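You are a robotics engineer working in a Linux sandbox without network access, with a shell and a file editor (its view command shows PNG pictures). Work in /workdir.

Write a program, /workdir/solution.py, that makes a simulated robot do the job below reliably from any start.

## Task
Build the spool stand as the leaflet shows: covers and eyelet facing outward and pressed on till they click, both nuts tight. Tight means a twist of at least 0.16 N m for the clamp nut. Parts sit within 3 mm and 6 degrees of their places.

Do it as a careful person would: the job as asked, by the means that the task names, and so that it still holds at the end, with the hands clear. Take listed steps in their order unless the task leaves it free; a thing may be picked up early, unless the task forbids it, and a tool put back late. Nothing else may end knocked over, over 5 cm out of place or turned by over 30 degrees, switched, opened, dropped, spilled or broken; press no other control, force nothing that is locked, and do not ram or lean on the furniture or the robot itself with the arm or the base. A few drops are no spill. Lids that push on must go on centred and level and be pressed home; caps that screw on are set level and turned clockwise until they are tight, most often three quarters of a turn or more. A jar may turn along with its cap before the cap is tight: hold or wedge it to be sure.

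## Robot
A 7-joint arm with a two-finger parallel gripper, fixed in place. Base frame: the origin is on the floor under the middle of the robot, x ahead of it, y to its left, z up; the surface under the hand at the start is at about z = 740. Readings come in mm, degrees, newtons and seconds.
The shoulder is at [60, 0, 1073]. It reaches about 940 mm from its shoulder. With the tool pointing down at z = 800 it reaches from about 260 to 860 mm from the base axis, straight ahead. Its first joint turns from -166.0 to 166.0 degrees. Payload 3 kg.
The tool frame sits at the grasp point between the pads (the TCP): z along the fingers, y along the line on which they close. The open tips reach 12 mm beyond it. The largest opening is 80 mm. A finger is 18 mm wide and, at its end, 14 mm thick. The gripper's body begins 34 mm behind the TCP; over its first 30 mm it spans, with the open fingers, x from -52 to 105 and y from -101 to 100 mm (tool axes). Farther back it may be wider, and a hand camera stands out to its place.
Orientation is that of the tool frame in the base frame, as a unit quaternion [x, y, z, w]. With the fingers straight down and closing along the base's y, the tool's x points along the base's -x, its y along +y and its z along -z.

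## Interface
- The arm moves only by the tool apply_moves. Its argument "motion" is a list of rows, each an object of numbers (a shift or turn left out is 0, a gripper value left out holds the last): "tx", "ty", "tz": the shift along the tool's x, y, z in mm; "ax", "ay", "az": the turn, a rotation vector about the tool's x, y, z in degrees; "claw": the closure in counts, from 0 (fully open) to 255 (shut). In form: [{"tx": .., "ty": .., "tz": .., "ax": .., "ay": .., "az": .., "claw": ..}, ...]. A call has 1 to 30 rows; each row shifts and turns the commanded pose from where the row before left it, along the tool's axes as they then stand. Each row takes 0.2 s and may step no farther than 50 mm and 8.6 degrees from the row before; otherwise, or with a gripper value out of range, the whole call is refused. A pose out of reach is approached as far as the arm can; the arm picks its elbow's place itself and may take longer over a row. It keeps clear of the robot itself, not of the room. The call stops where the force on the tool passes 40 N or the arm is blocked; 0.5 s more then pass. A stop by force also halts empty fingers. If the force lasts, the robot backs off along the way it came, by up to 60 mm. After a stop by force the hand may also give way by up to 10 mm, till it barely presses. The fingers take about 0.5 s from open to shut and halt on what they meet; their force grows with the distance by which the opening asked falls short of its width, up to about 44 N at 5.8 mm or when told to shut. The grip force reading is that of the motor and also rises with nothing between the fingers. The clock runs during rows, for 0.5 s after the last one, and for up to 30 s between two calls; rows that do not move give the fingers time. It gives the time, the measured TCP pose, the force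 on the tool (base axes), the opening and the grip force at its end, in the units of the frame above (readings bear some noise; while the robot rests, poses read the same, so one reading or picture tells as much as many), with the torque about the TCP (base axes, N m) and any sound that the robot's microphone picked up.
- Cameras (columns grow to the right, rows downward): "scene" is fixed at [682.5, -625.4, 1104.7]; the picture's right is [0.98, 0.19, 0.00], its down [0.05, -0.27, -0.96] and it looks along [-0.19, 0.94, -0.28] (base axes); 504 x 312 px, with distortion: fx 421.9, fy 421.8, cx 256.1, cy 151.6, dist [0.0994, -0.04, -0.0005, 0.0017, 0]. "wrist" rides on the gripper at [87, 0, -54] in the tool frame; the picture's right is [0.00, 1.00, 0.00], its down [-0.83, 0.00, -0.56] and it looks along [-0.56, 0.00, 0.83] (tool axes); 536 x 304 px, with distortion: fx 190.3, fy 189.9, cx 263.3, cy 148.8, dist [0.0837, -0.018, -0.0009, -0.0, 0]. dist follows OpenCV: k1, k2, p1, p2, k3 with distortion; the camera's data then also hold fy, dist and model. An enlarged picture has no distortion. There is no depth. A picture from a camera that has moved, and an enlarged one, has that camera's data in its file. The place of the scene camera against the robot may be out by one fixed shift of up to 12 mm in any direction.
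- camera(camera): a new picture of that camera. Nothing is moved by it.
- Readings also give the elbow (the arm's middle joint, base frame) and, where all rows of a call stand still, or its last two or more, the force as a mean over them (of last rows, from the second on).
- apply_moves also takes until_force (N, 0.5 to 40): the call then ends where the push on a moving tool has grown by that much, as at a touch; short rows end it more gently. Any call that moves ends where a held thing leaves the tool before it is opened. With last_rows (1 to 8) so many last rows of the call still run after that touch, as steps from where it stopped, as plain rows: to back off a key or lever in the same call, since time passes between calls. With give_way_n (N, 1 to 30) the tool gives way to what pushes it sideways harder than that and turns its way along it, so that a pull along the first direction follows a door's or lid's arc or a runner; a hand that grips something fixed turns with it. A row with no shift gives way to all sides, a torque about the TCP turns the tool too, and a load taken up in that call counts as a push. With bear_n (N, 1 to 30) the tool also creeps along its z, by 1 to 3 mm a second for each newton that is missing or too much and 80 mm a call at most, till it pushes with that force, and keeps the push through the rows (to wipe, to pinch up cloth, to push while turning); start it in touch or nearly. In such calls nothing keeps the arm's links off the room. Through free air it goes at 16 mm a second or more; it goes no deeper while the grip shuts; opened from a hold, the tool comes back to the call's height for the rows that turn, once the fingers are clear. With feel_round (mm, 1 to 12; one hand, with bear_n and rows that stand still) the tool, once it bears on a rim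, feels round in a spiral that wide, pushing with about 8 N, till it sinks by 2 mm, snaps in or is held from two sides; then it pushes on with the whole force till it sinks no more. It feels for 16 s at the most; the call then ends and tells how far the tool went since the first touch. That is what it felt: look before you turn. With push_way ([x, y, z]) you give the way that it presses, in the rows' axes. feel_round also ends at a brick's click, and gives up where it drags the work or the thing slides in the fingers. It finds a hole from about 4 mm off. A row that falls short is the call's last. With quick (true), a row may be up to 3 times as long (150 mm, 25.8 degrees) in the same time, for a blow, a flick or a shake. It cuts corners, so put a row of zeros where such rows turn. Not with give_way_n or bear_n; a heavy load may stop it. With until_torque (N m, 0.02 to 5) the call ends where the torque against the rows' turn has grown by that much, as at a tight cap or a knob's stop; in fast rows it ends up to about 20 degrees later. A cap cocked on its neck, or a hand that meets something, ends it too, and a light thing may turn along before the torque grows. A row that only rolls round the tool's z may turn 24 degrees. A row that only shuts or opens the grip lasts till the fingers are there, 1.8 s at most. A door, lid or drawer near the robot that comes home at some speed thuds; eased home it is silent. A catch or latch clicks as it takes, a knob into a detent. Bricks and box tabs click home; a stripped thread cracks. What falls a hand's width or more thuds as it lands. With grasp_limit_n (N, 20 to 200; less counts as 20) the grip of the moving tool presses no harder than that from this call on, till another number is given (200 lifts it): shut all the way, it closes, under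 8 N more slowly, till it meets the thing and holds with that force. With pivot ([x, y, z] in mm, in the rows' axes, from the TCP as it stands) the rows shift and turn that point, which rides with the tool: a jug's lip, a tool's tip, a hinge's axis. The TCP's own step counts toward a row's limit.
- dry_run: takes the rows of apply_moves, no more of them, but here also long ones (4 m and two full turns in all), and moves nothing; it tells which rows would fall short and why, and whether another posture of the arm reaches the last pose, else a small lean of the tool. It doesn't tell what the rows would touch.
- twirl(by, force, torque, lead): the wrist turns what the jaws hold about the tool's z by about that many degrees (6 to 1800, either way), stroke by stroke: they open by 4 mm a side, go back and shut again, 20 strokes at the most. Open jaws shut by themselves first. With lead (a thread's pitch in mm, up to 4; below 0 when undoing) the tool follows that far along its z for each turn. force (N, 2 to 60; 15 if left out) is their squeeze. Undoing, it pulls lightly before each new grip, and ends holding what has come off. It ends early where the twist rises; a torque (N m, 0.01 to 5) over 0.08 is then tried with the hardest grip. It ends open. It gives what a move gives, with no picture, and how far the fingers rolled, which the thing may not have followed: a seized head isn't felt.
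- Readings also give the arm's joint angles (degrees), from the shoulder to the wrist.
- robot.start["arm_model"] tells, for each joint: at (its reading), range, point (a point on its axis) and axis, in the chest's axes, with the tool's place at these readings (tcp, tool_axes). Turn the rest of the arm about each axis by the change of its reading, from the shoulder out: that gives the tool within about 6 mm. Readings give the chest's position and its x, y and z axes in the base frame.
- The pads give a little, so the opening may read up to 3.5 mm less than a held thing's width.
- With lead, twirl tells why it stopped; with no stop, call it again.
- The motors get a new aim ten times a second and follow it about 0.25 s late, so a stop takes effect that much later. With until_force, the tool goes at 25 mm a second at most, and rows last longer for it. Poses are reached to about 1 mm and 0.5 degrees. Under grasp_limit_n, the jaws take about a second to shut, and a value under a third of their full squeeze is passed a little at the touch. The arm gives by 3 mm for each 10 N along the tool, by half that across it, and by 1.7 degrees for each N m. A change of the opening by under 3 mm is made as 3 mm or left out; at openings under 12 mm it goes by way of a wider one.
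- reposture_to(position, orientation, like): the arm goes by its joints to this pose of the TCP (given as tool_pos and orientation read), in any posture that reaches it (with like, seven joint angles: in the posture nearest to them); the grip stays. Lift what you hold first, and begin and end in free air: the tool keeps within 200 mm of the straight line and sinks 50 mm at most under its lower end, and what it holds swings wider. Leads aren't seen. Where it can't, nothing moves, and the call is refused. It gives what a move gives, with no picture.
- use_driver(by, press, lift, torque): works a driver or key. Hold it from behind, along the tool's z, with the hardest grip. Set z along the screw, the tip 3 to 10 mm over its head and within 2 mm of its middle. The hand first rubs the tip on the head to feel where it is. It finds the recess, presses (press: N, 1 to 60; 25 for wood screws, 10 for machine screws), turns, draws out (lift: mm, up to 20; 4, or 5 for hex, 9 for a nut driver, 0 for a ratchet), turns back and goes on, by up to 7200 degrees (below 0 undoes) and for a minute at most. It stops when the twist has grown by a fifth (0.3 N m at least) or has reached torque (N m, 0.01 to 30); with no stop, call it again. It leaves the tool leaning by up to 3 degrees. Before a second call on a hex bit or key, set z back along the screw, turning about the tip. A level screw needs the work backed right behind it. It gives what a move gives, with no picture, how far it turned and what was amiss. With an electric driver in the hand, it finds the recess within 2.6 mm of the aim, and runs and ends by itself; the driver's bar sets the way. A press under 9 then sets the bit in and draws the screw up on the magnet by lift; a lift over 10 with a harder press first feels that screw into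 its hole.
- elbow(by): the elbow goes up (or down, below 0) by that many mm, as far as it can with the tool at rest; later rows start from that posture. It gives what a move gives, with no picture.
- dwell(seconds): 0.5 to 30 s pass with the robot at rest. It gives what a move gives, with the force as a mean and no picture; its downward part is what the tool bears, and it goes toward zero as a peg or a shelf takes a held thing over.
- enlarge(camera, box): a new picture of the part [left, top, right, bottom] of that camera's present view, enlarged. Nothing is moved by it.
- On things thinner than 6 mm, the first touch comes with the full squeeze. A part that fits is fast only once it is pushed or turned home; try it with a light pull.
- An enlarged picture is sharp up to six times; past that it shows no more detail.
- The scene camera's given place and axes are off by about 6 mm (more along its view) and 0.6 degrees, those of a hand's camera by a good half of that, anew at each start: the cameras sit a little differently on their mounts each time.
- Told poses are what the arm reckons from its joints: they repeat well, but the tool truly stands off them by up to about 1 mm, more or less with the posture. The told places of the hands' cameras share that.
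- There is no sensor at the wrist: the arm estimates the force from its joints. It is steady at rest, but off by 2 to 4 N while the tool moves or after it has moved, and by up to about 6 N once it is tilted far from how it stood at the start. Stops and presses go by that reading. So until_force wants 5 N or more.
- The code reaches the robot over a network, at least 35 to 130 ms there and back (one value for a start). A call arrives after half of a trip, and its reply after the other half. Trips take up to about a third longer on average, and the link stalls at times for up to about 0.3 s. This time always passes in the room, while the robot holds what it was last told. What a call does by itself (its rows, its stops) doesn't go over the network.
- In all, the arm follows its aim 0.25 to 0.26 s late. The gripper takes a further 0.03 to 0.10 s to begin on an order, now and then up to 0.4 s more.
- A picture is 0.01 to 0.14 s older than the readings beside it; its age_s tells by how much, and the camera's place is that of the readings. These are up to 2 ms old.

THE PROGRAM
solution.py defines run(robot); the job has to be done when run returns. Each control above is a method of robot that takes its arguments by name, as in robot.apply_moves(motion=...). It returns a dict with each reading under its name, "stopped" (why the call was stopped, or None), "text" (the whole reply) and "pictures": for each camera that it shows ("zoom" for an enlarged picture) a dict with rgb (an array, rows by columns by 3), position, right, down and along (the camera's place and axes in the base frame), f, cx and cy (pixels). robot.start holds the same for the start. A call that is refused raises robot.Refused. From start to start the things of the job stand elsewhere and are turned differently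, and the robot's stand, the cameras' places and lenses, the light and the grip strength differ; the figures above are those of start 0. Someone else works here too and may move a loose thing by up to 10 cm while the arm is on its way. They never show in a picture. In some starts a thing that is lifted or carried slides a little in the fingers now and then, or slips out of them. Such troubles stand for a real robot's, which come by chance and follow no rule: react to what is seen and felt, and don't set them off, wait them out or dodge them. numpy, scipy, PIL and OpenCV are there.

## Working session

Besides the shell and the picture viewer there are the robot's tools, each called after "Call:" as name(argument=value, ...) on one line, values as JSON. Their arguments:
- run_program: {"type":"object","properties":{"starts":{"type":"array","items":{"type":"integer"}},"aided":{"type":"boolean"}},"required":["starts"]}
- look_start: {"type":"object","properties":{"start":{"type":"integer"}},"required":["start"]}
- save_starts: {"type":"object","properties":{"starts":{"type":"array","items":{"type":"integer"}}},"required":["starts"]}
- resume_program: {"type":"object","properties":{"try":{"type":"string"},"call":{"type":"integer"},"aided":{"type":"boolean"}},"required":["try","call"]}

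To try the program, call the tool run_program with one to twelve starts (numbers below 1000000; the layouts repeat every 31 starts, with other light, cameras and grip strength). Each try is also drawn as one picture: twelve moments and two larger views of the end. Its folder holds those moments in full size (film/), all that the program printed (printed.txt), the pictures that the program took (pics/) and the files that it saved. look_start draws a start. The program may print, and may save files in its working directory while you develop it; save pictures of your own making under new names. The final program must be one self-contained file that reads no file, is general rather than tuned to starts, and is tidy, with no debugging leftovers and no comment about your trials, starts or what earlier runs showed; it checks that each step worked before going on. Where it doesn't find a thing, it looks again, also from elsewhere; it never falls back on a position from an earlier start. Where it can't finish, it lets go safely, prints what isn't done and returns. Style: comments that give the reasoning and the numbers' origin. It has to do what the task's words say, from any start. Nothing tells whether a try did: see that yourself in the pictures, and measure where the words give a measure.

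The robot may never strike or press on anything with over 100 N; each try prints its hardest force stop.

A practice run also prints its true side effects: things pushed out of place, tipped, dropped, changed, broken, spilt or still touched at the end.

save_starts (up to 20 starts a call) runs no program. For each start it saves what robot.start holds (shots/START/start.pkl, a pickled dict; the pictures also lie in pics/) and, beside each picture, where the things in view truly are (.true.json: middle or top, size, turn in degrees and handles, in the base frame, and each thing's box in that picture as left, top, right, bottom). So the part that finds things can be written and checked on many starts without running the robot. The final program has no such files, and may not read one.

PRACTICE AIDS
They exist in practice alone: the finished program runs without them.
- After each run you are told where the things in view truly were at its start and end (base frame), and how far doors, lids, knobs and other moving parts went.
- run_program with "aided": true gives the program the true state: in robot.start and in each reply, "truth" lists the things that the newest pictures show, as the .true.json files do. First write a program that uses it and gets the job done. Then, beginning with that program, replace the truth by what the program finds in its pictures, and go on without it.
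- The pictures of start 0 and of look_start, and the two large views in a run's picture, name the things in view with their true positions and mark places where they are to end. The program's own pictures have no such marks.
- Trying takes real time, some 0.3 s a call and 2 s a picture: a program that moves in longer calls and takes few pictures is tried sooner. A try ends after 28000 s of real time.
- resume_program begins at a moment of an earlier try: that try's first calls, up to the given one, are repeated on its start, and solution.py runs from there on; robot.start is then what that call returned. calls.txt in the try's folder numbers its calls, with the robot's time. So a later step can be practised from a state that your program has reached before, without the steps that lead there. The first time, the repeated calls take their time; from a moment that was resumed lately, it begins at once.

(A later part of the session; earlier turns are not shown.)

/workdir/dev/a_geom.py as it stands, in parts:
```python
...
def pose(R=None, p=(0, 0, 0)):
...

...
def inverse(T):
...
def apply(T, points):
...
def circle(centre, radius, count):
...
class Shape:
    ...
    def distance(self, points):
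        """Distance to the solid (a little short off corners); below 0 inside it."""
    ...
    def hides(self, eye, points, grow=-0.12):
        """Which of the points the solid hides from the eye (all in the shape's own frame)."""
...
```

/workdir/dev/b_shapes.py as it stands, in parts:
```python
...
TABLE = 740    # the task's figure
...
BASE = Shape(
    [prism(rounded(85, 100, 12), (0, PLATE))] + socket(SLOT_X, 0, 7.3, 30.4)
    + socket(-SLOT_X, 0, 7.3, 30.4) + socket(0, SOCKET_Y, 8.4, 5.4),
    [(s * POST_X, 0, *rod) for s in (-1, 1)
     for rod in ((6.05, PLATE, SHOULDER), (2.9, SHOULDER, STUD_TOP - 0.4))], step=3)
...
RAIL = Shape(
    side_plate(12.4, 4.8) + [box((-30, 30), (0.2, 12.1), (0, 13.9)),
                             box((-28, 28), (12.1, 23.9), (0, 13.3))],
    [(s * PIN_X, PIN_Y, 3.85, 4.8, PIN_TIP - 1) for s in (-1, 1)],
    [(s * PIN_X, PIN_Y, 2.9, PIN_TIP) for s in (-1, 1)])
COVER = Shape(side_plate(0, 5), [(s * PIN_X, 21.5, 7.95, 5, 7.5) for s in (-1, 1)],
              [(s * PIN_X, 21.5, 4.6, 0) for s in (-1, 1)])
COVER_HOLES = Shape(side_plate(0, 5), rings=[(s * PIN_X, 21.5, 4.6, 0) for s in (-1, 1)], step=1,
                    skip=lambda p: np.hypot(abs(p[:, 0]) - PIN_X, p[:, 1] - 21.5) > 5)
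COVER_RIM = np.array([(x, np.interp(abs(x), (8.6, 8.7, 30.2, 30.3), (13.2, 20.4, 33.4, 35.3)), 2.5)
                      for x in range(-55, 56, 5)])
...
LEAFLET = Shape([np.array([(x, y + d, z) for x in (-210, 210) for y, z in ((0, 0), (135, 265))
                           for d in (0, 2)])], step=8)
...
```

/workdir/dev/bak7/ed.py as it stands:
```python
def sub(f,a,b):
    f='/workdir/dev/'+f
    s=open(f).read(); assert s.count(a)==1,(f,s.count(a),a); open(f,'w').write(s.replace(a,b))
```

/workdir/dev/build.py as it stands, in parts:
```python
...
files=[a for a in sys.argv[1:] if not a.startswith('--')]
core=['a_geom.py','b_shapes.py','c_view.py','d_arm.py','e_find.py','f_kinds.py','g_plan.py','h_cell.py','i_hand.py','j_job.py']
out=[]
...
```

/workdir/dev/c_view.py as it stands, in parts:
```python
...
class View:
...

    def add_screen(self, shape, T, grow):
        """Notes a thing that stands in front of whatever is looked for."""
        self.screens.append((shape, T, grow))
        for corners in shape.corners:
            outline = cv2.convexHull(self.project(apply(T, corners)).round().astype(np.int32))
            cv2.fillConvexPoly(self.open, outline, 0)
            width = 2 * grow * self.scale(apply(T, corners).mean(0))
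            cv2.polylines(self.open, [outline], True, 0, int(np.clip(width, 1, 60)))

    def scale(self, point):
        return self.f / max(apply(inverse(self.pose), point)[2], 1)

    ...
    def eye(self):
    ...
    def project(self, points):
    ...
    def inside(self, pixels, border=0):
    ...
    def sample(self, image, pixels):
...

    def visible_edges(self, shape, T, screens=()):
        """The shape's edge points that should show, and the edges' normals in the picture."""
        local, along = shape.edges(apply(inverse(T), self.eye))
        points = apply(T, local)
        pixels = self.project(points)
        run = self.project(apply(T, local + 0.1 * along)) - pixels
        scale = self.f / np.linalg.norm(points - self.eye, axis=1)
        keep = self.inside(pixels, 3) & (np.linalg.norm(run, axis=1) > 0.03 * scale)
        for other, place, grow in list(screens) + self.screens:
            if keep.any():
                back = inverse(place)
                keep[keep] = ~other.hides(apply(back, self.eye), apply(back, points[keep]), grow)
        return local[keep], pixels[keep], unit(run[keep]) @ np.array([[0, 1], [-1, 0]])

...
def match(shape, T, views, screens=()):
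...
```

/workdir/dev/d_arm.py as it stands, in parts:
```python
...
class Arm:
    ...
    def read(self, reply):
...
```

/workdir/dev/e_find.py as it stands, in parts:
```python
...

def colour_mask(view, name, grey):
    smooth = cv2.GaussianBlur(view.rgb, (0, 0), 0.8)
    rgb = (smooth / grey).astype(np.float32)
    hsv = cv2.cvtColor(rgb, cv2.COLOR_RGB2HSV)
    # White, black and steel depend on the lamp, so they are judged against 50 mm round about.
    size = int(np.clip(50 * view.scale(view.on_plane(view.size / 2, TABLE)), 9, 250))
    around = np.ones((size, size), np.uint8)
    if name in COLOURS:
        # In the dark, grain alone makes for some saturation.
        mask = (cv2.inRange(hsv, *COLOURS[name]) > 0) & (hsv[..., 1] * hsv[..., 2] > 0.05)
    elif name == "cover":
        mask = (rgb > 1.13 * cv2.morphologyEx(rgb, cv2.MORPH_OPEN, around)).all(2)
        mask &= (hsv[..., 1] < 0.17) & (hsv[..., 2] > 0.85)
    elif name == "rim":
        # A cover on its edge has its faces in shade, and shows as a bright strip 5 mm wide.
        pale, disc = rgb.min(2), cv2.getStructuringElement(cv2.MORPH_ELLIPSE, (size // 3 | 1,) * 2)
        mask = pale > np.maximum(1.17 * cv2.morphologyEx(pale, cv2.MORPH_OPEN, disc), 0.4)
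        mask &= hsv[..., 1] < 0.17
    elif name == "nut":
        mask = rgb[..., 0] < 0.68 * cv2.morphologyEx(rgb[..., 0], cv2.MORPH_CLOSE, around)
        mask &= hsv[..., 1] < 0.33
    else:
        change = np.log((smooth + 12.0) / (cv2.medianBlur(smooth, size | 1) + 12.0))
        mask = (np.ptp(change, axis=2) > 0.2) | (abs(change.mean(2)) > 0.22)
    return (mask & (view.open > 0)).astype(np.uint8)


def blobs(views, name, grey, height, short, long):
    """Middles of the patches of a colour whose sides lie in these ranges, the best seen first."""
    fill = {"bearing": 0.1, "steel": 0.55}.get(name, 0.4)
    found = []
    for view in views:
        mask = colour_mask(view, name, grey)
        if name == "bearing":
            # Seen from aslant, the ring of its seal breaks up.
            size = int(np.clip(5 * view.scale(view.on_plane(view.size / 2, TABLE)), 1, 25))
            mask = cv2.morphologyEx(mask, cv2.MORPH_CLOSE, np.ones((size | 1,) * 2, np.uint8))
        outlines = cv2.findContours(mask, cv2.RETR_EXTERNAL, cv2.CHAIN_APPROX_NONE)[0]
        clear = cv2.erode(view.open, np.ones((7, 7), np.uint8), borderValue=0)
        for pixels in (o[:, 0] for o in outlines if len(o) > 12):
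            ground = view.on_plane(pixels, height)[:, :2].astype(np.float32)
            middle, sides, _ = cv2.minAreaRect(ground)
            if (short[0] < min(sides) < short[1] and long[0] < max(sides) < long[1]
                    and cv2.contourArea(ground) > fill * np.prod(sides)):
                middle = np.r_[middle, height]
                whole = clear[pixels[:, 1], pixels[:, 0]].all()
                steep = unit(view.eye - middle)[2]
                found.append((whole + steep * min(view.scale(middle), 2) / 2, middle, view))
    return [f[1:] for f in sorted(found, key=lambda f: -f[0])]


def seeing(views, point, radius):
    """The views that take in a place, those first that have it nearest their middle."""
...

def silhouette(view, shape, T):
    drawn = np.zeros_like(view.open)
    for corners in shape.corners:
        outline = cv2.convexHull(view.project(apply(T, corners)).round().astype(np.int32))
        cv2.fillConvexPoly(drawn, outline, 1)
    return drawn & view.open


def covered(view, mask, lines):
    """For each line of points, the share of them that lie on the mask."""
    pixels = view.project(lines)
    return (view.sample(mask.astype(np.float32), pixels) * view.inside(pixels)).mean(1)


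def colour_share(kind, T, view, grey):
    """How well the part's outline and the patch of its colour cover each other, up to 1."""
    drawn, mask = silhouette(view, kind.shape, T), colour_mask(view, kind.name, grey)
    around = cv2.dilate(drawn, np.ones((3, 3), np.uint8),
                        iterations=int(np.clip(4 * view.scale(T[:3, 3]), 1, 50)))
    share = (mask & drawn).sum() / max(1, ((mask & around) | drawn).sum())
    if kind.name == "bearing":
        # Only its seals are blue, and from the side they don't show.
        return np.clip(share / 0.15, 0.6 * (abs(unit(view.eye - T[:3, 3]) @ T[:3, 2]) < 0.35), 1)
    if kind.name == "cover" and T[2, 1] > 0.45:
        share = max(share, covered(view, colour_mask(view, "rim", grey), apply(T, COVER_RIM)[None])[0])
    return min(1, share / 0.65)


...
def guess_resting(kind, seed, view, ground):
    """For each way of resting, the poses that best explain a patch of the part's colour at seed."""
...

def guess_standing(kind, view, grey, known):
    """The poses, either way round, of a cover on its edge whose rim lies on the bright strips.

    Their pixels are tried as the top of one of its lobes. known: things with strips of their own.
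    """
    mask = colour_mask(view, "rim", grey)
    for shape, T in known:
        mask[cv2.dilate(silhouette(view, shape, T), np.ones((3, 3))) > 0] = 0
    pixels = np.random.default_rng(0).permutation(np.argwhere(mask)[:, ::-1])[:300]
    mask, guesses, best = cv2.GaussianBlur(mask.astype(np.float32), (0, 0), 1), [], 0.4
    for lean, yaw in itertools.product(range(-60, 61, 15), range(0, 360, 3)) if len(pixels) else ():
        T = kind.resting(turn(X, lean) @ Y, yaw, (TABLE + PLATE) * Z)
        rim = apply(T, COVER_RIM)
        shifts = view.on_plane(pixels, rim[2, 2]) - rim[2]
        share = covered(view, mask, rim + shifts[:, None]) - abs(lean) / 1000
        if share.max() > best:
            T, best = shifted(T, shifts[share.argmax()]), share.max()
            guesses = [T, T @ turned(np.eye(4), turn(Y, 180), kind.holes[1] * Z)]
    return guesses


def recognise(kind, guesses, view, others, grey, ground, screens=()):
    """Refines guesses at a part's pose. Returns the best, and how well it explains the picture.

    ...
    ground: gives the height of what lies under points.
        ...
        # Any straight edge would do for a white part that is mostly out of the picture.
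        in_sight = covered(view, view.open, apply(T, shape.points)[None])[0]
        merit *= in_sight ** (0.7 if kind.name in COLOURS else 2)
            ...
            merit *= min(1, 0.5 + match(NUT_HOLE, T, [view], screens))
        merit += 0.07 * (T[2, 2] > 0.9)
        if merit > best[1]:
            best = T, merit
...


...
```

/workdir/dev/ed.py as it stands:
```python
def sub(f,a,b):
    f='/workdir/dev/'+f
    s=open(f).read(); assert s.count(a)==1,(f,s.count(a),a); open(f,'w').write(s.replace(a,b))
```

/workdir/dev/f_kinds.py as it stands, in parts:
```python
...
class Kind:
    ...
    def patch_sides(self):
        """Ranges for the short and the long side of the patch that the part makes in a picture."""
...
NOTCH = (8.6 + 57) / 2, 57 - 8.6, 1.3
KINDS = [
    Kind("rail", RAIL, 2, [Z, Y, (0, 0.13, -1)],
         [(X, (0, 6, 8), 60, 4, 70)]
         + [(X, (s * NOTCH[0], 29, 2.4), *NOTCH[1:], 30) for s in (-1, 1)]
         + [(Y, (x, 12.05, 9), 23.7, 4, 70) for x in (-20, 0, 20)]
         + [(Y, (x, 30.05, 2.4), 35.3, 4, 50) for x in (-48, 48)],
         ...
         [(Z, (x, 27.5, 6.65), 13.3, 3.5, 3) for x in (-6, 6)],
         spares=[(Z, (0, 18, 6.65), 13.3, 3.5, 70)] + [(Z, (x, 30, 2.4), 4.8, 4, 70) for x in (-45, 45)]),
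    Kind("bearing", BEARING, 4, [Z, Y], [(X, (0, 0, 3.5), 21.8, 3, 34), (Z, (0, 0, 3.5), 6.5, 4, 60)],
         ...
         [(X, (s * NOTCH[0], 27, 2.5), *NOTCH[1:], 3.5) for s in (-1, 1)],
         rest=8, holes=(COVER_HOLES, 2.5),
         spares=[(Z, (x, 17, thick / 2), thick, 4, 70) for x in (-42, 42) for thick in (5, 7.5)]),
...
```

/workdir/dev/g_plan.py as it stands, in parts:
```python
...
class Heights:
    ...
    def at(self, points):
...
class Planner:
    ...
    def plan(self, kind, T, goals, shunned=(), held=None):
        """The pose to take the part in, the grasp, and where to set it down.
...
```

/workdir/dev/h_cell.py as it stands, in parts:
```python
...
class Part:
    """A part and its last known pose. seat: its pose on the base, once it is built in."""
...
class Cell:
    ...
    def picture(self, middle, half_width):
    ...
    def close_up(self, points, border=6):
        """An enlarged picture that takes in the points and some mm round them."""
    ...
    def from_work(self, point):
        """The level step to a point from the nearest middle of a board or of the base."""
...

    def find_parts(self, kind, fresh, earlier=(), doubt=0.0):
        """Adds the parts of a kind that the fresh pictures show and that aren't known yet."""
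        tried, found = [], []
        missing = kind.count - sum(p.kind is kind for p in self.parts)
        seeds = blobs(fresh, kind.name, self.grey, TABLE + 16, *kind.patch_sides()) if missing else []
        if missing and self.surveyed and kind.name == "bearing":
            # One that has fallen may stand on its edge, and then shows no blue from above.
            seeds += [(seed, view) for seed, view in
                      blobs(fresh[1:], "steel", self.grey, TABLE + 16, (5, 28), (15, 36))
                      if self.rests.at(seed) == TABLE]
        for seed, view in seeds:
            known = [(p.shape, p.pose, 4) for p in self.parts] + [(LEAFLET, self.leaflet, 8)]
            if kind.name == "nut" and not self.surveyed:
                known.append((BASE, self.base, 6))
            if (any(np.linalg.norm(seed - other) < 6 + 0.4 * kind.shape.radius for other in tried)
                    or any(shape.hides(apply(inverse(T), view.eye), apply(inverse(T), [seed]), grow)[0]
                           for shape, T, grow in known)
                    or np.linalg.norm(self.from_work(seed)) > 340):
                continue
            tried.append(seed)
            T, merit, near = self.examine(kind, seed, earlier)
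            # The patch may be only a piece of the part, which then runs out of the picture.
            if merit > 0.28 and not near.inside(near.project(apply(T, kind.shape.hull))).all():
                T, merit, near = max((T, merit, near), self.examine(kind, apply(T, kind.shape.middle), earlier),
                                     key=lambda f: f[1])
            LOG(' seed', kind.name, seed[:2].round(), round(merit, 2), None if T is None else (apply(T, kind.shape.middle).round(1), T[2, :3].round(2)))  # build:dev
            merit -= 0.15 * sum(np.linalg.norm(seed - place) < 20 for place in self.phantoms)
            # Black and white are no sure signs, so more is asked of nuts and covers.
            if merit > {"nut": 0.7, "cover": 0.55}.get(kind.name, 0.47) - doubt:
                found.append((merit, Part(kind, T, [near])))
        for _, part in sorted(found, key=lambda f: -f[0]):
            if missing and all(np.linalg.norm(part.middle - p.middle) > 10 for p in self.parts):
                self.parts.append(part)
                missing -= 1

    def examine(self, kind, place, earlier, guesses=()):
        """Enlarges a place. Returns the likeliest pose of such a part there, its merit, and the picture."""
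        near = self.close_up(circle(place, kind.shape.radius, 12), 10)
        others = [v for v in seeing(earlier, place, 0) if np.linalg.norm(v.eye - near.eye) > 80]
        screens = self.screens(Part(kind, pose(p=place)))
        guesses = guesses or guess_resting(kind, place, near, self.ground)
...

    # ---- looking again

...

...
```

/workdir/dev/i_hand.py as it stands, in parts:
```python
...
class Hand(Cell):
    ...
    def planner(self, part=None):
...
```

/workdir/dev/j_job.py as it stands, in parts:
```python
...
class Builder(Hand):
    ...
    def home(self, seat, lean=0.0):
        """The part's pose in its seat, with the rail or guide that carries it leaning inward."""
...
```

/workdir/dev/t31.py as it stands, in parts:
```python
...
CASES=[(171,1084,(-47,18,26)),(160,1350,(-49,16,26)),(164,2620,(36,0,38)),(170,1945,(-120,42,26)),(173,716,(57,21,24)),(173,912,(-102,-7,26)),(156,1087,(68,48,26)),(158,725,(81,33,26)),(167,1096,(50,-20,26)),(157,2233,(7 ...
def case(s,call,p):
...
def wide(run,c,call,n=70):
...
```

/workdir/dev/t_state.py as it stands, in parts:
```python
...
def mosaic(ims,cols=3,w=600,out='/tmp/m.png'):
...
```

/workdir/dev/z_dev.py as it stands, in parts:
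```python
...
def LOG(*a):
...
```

View /tmp/m.png

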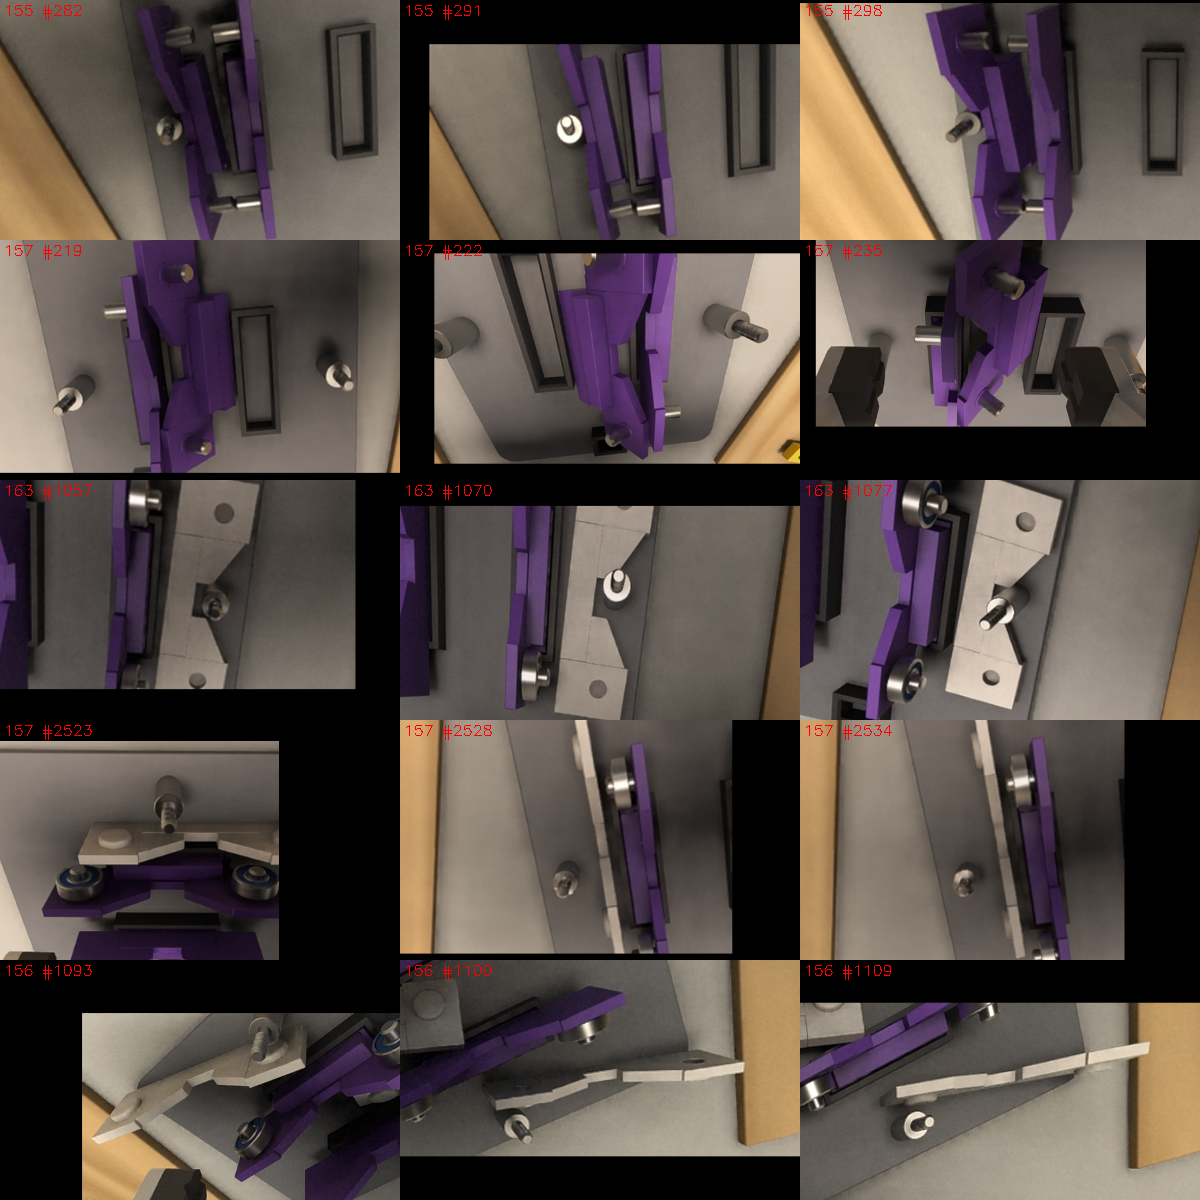

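```bash
cd /workdir/dev; PYTHONPATH=. python3 - <<'E'
from ed import sub
sub('e_find.py','''def colour_mask(view, name, grey):
''','''def silhouette(view, shape, T):
    drawn = np.zeros_like(view.open)
    for corners in shape.corners:
        outline = cv2.convexHull(view.project(apply(T, corners)).round().astype(np.int32))
        cv2.fillConvexPoly(drawn, outline, 1)
    return drawn & view.open


def colour_mask(view, name, grey, known=()):
    """Where a picture has a colour, but for the known things, which are shapes with their poses."""
''')
sub('e_find.py','''def silhouette(view, shape, T):
    drawn = np.zeros_like(view.open)
    for corners in shape.corners:
        outline = cv2.convexHull(view.project(apply(T, corners)).round().astype(np.int32))
        cv2.fillConvexPoly(drawn, outline, 1)
    return drawn & view.open


def covered''','''def covered''')
sub('e_find.py','''    return (mask & (view.open > 0)).astype(np.uint8)
''','''    for shape, T in known:
        mask &= cv2.dilate(silhouette(view, shape, T), np.ones((3, 3))) == 0
    return (mask & (view.open > 0)).astype(np.uint8)
''')
sub('e_find.py','''def blobs(views, name, grey, height, short, long):''','''def blobs(views, name, grey, height, short, long, known=()):''')
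sub('e_find.py','''        mask = colour_mask(view, name, grey)
        if name == "bearing":''','''        mask = colour_mask(view, name, grey, known)
        if name == "bearing":''')
sub('e_find.py','''    mask = colour_mask(view, "rim", grey)
    for shape, T in known:
        mask[cv2.dilate(silhouette(view, shape, T), np.ones((3, 3))) > 0] = 0
''','''    mask = colour_mask(view, "rim", grey, known)
''')
sub('e_find.py','''        merit += 0.07 * (T[2, 2] > 0.9)
''','''        # No part lies inside another.
        for other, P, _ in screens:
            merit *= max(0, 1 - 5 * (other.distance(apply(inverse(P) @ T, shape.points)) < -1.5).mean())
        merit += 0.07 * (T[2, 2] > 0.9)
''')
s=open('h_cell.py').read()
a=s.index('    def find_parts('); b=s.index('    # ---- looking again')
new='''    def find_parts(self, kind, fresh, earlier=(), doubt=0.0):
        """Adds the parts of a kind that the fresh pictures show and that aren't known yet."""
        missing, found = kind.count - sum(p.kind is kind for p in self.parts), []
        for place, guesses in self.seeds(kind, fresh) if missing else ():
            T, merit, near = self.examine(kind, place, earlier, guesses)
            # The patch may be only a piece of the part, which then runs out of the picture.
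            if merit > 0.28 and not near.inside(near.project(apply(T, kind.shape.hull))).all():
                again = self.examine(kind, apply(T, kind.shape.middle), earlier)
                T, merit, near = max((T, merit, near), again, key=lambda f: f[1])
            LOG(' seed', kind.name, len(guesses), place[:2].round(), round(merit, 2), None if T is None else (apply(T, kind.shape.middle).round(1), T[2, :3].round(2)))  # build:dev
            merit -= 0.15 * sum(np.linalg.norm((place - other)[:2]) < 20 for other in self.phantoms)
            # Black and white are no sure signs, so more is asked of nuts and covers.
            if merit > {"nut": 0.7, "cover": 0.55}.get(kind.name, 0.47) - doubt:
                found.append((merit, Part(kind, T, [near])))
        for _, part in sorted(found, key=lambda f: -f[0]):
            apart = 10 + 15 * (kind.name == "cover")
            if missing and all(np.linalg.norm(part.middle - p.middle) > (apart if p.seat is None else 10)
                               for p in self.parts):
                self.parts.append(part)
                missing -= 1

    def seeds(self, kind, fresh):
        """The places where an unknown part of a kind may be, each with any guesses at its pose."""
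        alike = [(p.shape, p.pose) for p in self.parts if p.kind is kind and p.seat is not None]
        patches = blobs(fresh, kind.name, self.grey, TABLE + 16, *kind.patch_sides(), alike)
        if self.surveyed and kind.name == "bearing":
            # One that has fallen may stand on its edge, and then shows no blue from above.
            patches += [(place, view) for place, view in
                        blobs(fresh[1:], "steel", self.grey, TABLE + 16, (5, 28), (15, 36))
                        if self.rests.at(place) == TABLE]
        known = [(p.shape, p.pose, 4) for p in self.parts] + [(LEAFLET, self.leaflet, 8)]
        if kind.name == "nut" and not self.surveyed:
            known.append((BASE, self.base, 6))
        seeds = []
        for place, view in patches:
            if not (any(np.linalg.norm(place - other) < 6 + 0.4 * kind.shape.radius for other, _ in seeds)
                    or any(shape.hides(apply(inverse(T), view.eye), apply(inverse(T), [place]), grow)[0]
                           for shape, T, grow in known)):
                seeds.append((place, []))
        if self.surveyed and kind.name == "cover":
            pale = [(shape, T) for shape, T, _ in known if shape in (COVER, LEAFLET)]
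            if guesses := guess_standing(kind, fresh[0], self.grey, pale):
                seeds.append((apply(guesses[0], COVER.middle), guesses))
        return [seed for seed in seeds if np.linalg.norm(self.from_work(seed[0])) < 340]

    def examine(self, kind, place, earlier, guesses=()):
        """Enlarges a place. Returns the likeliest pose of such a part there, its merit, and the picture."""
        near = self.close_up(circle(place, kind.shape.radius, 12), 10)
        others = [v for v in seeing(earlier, place, 0) if np.linalg.norm(v.eye - near.eye) > 80]
        screens = self.screens(Part(kind, pose(p=place)))
        if not guesses:
            # The scan would be drawn to a part of the same outline that is built in beside it.
            blanked = copy.deepcopy(near)
            for part in self.parts:
                if part.seat is not None and part.shape.radius > 50:
                    blanked.open[silhouette(near, part.shape, part.pose) > 0] = 0
            guesses = guess_resting(kind, place, blanked, self.ground)
        return *recognise(kind, guesses, near, others[:3], self.grey, self.ground, screens), near

'''
open('h_cell.py','w').write(s[:a]+new+s[b:])
E
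head -30 a_geom.py
```

```text
"""Builds the spool stand: rails, bearings, covers, clamp bar, nuts, guide and eyelet, in that order.

Things are found by fitting the edges of solid models to enlarged pictures from the hand's camera.
A part that lies flat but is built in upright is first stood up on a board and then taken anew.
Each part is looked at in the fingers, slid in by feel, and looked at again in its seat. When a
step goes wrong, the hand backs out, the table is looked over, and the step begins again.
"""
import collections
import contextlib
import functools
import itertools

import cv2
import numpy as np
from scipy import ndimage
from scipy.spatial import ConvexHull
from scipy.spatial.transform import Rotation

X, Y, Z = np.eye(3)


# ---------------------------------------------------------------- geometry
# A pose is a 4 x 4 matrix; lengths are in mm and angles in degrees.

def unit(v):
    v = np.asarray(v, float)
    return v / np.linalg.norm(v, axis=-1, keepdims=True)


def turn(axis, degrees):
```

```bash
cd /workdir/dev; PYTHONPATH=. python3 - <<'E'
from ed import sub
sub('a_geom.py','import contextlib\n','import contextlib\nimport copy\n')
sub('e_find.py','''def silhouette(view, shape, T):
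    drawn = np.zeros_like(view.open)
    for corners in shape.corners:
        outline = cv2.convexHull(view.project(apply(T, corners)).round().astype(np.int32))
        cv2.fillConvexPoly(drawn, outline, 1)
    return drawn & view.open


def colour_mask(view, name, grey, known=()):
    """Where a picture has a colour, but for the known things, which are shapes with their poses."""
''','''def colour_mask(view, name, grey):
''')
sub('e_find.py','''    for shape, T in known:
        mask &= cv2.dilate(silhouette(view, shape, T), np.ones((3, 3))) == 0
''','')
sub('e_find.py','short, long, known=()):','short, long):')
sub('e_find.py','colour_mask(view, name, grey, known)','colour_mask(view, name, grey)')
sub('e_find.py','colour_mask(view, "rim", grey, known)','colour_mask(view, "rim", grey)')
sub('e_find.py','def guess_standing(kind, view, grey, known):','def guess_standing(kind, view, grey):')
sub('e_find.py',' of its lobes. known: things with strips of their own.',' of its lobes.')
sub('e_find.py','silhouette(view, kind.shape, T), colour','view.silhouette(kind.shape, T), colour')
sub('e_find.py','''def covered(view, mask, lines):
    """For each line of points, the share of them that lie on the mask."""
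    pixels = view.project(lines)
    return (view.sample(mask.astype(np.float32), pixels) * view.inside(pixels)).mean(1)


''','')
sub('e_find.py','covered(view, colour_mask(view, "rim", grey), apply(T, COVER_RIM)[None])[0]','view.covered(colour_mask(view, "rim", grey), apply(T, COVER_RIM)[None])[0]')
sub('e_find.py','covered(view, mask, rim','view.covered(mask, rim')
sub('e_find.py','covered(view, view.open,','view.covered(view.open,')
s=open('c_view.py').read()
a=s.index('    def add_screen('); b=s.index('    def scale(')
s=s[:a]+'''    def silhouette(self, shape, T, grow=0):
        """The open pixels that a shape covers, or that lie within grow mm of it."""
        drawn = np.zeros_like(self.open)
        for corners in (apply(T, c) for c in shape.corners):
            outline = cv2.convexHull(self.project(corners).round().astype(np.int32))
            cv2.fillConvexPoly(drawn, outline, 1)
            cv2.polylines(drawn, [outline], True, 1, int(np.clip(2 * grow * self.scale(corners.mean(0)), 1, 60)))
        return drawn & self.open

    def add_screen(self, shape, T, grow):
        """Notes a thing that stands in front of whatever is looked for."""
        self.screens.append((shape, T, grow))
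        self.open = self.open - self.silhouette(shape, T, grow)

    def without(self, things):
        """This picture with some shapes, at their poses, blanked out."""
        view = copy.copy(self)
        for shape, T in things:
            view.open = view.open - view.silhouette(shape, T, 1.5)
        return view

'''+s[b:]
open('c_view.py','w').write(s)
sub('c_view.py','''    def visible_edges(''','''    def covered(self, mask, lines):
        """For each line of points, the share of them that lie on the mask."""
        pixels = self.project(lines)
        return (self.sample(mask.astype(np.float32), pixels) * self.inside(pixels)).mean(1)

    def visible_edges(''')
sub('h_cell.py','''            apart = 10 + 15 * (kind.name == "cover")
            if missing and all(np.linalg.norm(part.middle - p.middle) > (apart if p.seat is None else 10)
                               for p in self.parts):
''','''            if missing and all(np.linalg.norm(part.middle - p.middle) > 10 for p in self.parts):
''')
sub('h_cell.py','''        alike = [(p.shape, p.pose) for p in self.parts if p.kind is kind and p.seat is not None]
        patches = blobs(fresh, kind.name, self.grey, TABLE + 16, *kind.patch_sides(), alike)
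''','''        alike = [(p.shape, p.pose) for p in self.parts if p.kind is kind and self.surveyed]
        patches = blobs([view.without(alike) for view in fresh], kind.name, self.grey, TABLE + 16,
                        *kind.patch_sides())
''')
sub('h_cell.py','''            pale = [(shape, T) for shape, T, _ in known if shape in (COVER, LEAFLET)]
            if guesses := guess_standing(kind, fresh[0], self.grey, pale):
''','''            if guesses := guess_standing(kind, fresh[0].without(alike + [(LEAFLET, self.leaflet)]), self.grey):
''')
sub('h_cell.py','''        if not guesses:
            # The scan would be drawn to a part of the same outline that is built in beside it.
            blanked = copy.deepcopy(near)
            for part in self.parts:
                if part.seat is not None and part.shape.radius > 50:
                    blanked.open[silhouette(near, part.shape, part.pose) > 0] = 0
            guesses = guess_resting(kind, place, blanked, self.ground)
''','''        # Rails and covers have one outline, so those that are built in would draw the guess to them.
        built = [(p.shape, p.pose) for p in self.parts if p.seat is not None and p.shape in (RAIL, COVER)]
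        guesses = guesses or guess_resting(kind, place, near.without(built), self.ground)
''')
E
grep -n "silhouette" *.py | grep -v "^t[0-9_]" | cut -c1-140
cat > t35.py <<'E'
# replay find_parts on saved pictures: the close-up is the best saved picture from the same eye
from t31 import *
K={k.name:k for k in KINDS}
h_cell.LOG=lambda *a:print('    ',*a) if VERB else 0
import g_plan; g_plan.LOG=lambda *a:print('    ',*a)
VERB='-v' in sys.argv
ALL=[('rail',155,271,(52,-1,33)),('rail',157,208,(1,-13,32))]+[('cover',*x) for x in CASES]
for name,s,call,p in ALL[int(sys.argv[1]):int(sys.argv[2])]:
    run,c,P=case(s,call,p); kind=K[name]; c.surveyed=True
    c.parts=[q for q in c.parts if q.seat is not None or (q.kind is not kind)]
    allv=wide(run,c,call,45)
    vs=[v for v in allv if v.f<250 and v.eye[2]>900][:3]
    for i,v in enumerate(vs):
        t=time.time()
        same=[w for w in allv if np.linalg.norm(w.eye-v.eye)<3]
        fresh=[w for w in same if v.call<=w.call<v.call+5]
        c.close_up=lambda pts,b=0:max(same,key=lambda w:w.inside(w.project(pts)).mean()**4*w.f)
        n=len(c.parts); c.find_parts(kind,fresh,vs[:i])
        new=c.parts[n:]; near=[q for q in new if np.linalg.norm(q.middle-P)<40]
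        print(s,v.call,[((q.middle-P).round(),(q.pose[:3,2]@c.base[:3,:3]).round(2)) for q in near],len(new)-len(near),round(time.time()-t,1))
        if near:
            q=near[0]; seat=next(x for x in c.seats if not x.done and x.kind is kind)
            try:
                T,g,on=c.planner(q).plan(kind,q.pose,c.home(seat)[None]); print('   plan',g.width,g.known,g.final,on is not None)
            except Setback as e: print('   plan',e)
            break
        c.parts=c.parts[:n]
E
python3 t35.py 0 18
```

```text
c_view.py:25:    def silhouette(self, shape, T, grow=0):
c_view.py:37:        self.open = self.open - self.silhouette(shape, T, grow)
c_view.py:43:            view.open = view.open - view.silhouette(shape, T, 1.5)
e_find.py:180:    drawn, mask = view.silhouette(kind.shape, T), colour_mask(view, kind.name, grey)
155 277 [(array([ 1.,  0., -0.]), array([-0.98, -0.09,  0.16]))] 0 1.5
      cost inf
      rescues 116 [np.float64(1.0), np.float64(1.0), np.float64(1.0)]
   plan 4.8 False False True
157 214 [] 0 2.3
157 239 [] 0 2.6
157 247 [] 0 2.7
171 1094 [(array([ 2.,  2., -0.]), array([ 1.  , -0.01, -0.  ]))] 0 7.3
      cost inf
      rescues 96 [np.float64(2.4), np.float64(2.4), np.float64(2.5)]
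   plan 5 False False True
160 1360 [(array([ 1.,  0., -0.]), array([-1.,  0.,  0.]))] 0 9.1
      cost 6.9
   plan 48.4 True False True
164 2630 [] 1 6.6
164 2638 [] 1 7.1
164 2646 [] 1 16.8
170 1955 [] 0 4.8
170 1963 [(array([-1., -1., -0.]), array([0.71, 0.71, 0.  ]))] 0 3.2
      cost 1.0
   plan 48.4 True True False
173 726 [(array([0., 0., 1.]), array([ 0.89, -0.02, -0.45]))] 0 5.4
      cost 1.1
   plan 48.4 True True False
173 922 [(array([-0.,  0., -0.]), array([ 0.71, -0.7 ,  0.  ]))] 0 2.7
      cost 1.1
   plan 48.4 True True False
156 1097 [(array([-1.,  1., -0.]), array([ 0.96, -0.29,  0.  ]))] 0 5.5
      cost 1.5
   plan 48.4 True True False
158 735 [(array([ 1., -0., -0.]), array([1.  , 0.08, 0.  ]))] 0 6.4
      cost 0.5
   plan 48.4 True True False
167 1106 [(array([-1.,  1., -0.]), array([1.  , 0.01, 0.  ]))] 0 6.0
      cost 7.9
   plan 48.4 True False True
157 2243 [(array([ 1.,  0., -0.]), array([ 1.  , -0.05,  0.  ]))] 0 7.3
      cost 0.1
   plan 48.4 True True False
157 2527 [(array([ 1., -0., -0.]), array([1., 0., 0.]))] 0 6.1
      cost 8.5
   plan 48.4 True False True
163 1056 [] 0 11.4
163 1064 [] 0 6.2
163 1072 [(array([-1.,  0., -0.]), array([ 0., -0., -1.])), (array([-24.,  14.,  13.]), array([ 0.99, -0.  , -0.17]))] 0 7.9
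      cost inf
      rescues 0 []
   plan no way to take the cover
156 876 [(array([  2.,   3., -11.]), array([ 0.93, -0.36, -0.07]))] 0 1.5
      cost 1.3
   plan 48.4 True True False
171 757 [] 0 3.1
171 764 [] 0 9.2
171 774 [] 0 15.8
172 715 [(array([ 0., -0., -0.]), array([ 1., -0.,  0.]))] 0 8.7
      cost 0.8
   plan 48.4 True True False
170 1722 [] 0 9.6
170 1732 [] 0 3.5
170 1739 [] 0 10.0
```

```bash
cd /workdir/dev; PYTHONPATH=. python3 - <<'E'
from ed import sub
sub('f_kinds.py','''         spares=[(Z, (0, 18, 6.65), 13.3, 3.5, 70)]''','''         askew=LEANING, spares=[(Z, (0, 18, 6.65), 13.3, 3.5, 70)]''')
sub('f_kinds.py','''rest=8, holes=(COVER_HOLES, 2.5),''','''rest=8, holes=(COVER_HOLES, 2.5), askew=LEANING,''')
sub('f_kinds.py','''KINDS = [''','''LEANING = [(0, 1, 0.9), (0, 1, -0.9)]    # against a post or a rail
KINDS = [''')
E
grep -n "\.lies" [a-k]_*.py; python3 t35.py 1 2 -v;  python3 t35.py 15 16 -v; python3 t35.py 13 14 -v
```

```text
e_find.py:195:    top = max((T[:3, :3] @ up for up in kind.lies), key=lambda top: top[2])
e_find.py:203:    return any(angle_between(kind.twins(T)[0][:3, :3] @ up, Z) < 0.3 for up in kind.lies)
e_find.py:268:    for up in kind.lies:
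f_kinds.py:121:        self.lies, self.spares = unit([*ups, *askew]), spares
      seed rail 0 [539. 461.] 0.67 (array([541.8, 466. , 772.1]), array([0.01, 0.79, 0.61]))
157 214 [(array([ 1., -1.,  0.]), array([-0.79,  0.01,  0.61]))] 0 8.7
      cost 7.9
   plan 48.4 True False True
      seed cover 0 [568. 494.] 0.11 (array([597.7, 507.5, 743.8]), array([-0.,  0.,  1.]))
      seed cover 2 [445. 521.] 0.05 (array([441.1, 516.6, 765.9]), array([-0.01,  0.98, -0.19]))
171 757 [] 0 4.1
      seed cover 0 [459. 518.] 0.48 (array([449.6, 513. , 765.8]), array([-0.  ,  1.  , -0.04]))
      seed cover 0 [573. 500.] 0.11 (array([601. , 521.5, 743.8]), array([ 0., -0.,  1.]))
      seed cover 0 [535. 405.] 0.22 (array([552.9, 400. , 743.8]), array([ 0., -0.,  1.]))
      seed cover 0 [286. 736.] 0.07 (array([266.9, 768.7, 743.8]), array([-0.,  0.,  1.]))
      seed cover 2 [448. 528.] 0.25 (array([447.3, 527.7, 763.6]), array([0.  , 0.74, 0.67]))
171 764 [] 0 15.4
      seed cover 0 [149. 757.] 0.07 (array([132. , 761.5, 751.8]), array([0., 0., 1.]))
      seed cover 0 [507. 378.] 0.26 (array([516.6, 389. , 751.8]), array([-0., -0.,  1.]))
      seed cover 0 [468. 656.] 0.62 (array([457.4, 670.7, 754. ]), array([ 0.  ,  0.74, -0.67]))
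      seed cover 2 [446. 529.] 0.22 (array([449.6, 529.6, 763.6]), array([-0.  ,  0.74,  0.67]))
171 774 [] 1 22.8
      seed cover 0 [531. 208.] 0.39 (array([547. , 205.2, 755. ]), array([-0. ,  0.8, -0.6]))
      seed cover 0 [397. 217.] 0.15 (array([390.3, 208.7, 745.6]), array([ 0.  , -0.1 ,  0.99]))
      seed cover 0 [661. 138.] 0.3 (array([671. , 129.2, 759.8]), array([-0.,  0., -1.]))
      seed cover 2 [669. 120.] 0.05 (array([677. , 115.4, 765.7]), array([-0.,  1., -0.]))
163 1056 [] 0 18.3
      seed cover 0 [447. 350.] 0.55 (array([438.9, 345. , 751.8]), array([ 0., -0., -1.]))
163 1064 [] 0 11.2
      seed cover 0 [439. 345.] 0.76 (array([439.2, 344.7, 751.8]), array([ 0., -0., -1.]))
      seed cover 2 [417. 353.] 0.71 (array([416.2, 358.1, 765. ]), array([ 0.  ,  0.98, -0.17]))
163 1072 [(array([-1.,  0., -0.]), array([ 0., -0., -1.])), (array([-24.,  14.,  13.]), array([ 0.99, -0.  , -0.17]))] 0 14.2
      cost inf
      rescues 0 []
   plan no way to take the cover
```

```bash
cd /workdir/dev; PYTHONPATH=. python3 - <<'E'
from ed import sub
sub('f_kinds.py','''rest=8, holes=(COVER_HOLES, 2.5), askew=LEANING,''','''rest=8, holes=(COVER_HOLES, 2.5),''')
sub('f_kinds.py','''LEANING = [(0, 1, 0.9), (0, 1, -0.9)]    # against a post or a rail
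''','')
sub('f_kinds.py','''askew=LEANING, spares''','''askew=[(0, 1, 0.9), (0, 1, -0.9)],
         spares''')
E
cat > t36.py <<'E'
from t31 import *
K={k.name:k for k in KINDS}; kind=K['cover']; ims=[]
for s,call,p,vc in [(163,1046,(62,-3,12),1072),(171,747,(51,25,22),764),(171,747,(51,25,22),774),(170,1712,(63,-28,50),1722)]:
    run,c,P=case(s,call,p); c.parts=[q for q in c.parts if q.seat is not None]
    allv=wide(run,c,call,45); v=next(w for w in allv if w.call==vc)
    G=guess_standing(kind,v.without([(LEAFLET,c.leaflet)]),c.grey); m=apply(G[0],kind.shape.middle)
    near=max((w for w in allv if np.linalg.norm(w.eye-v.eye)<3),key=lambda w:w.inside(w.project(circle(m,60,12))).mean()**4*w.f)
    scr=c.screens(Part(kind,pose(p=m)))
    T,merit=recognise(kind,G,near,[],c.grey,c.ground,scr)
    im=cv2.resize(near.rgb,None,fx=2,fy=2); px=near.visible_edges(kind.shape,T,scr)[1]
    print(s,vc,merit,len(px),len(near.visible_edges(kind.shape,T)[1]),colour_share(kind,T,near,c.grey),match(kind.shape,T,[near],scr),[(q.kind.name) for q in c.parts])
    for q in px*2+0.5: cv2.circle(im,tuple(q.astype(int).tolist()),1,(0,255,0),-1)
    ims.append(im)
mosaic(ims,2,800)
E
python3 t36.py
```

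```text
163 1072 0.7101449275362319 276 299 1 0.7101449275362319 ['bearing', 'bearing', 'bearing', 'rail', 'rail', 'bearing']
171 764 0.3129992012779553 313 329 1 0.31629392971246006 ['bearing', 'bearing', 'bearing', 'bearing', 'rail', 'rail']
171 774 0.2649930264993026 239 269 1 0.26778242677824265 ['bearing', 'bearing', 'bearing', 'bearing', 'rail', 'rail']
170 1722 0.5204159989316239 221 281 1 0.6561085972850679 ['bearing', 'bearing', 'bearing', 'bearing', 'rail', 'rail']
```

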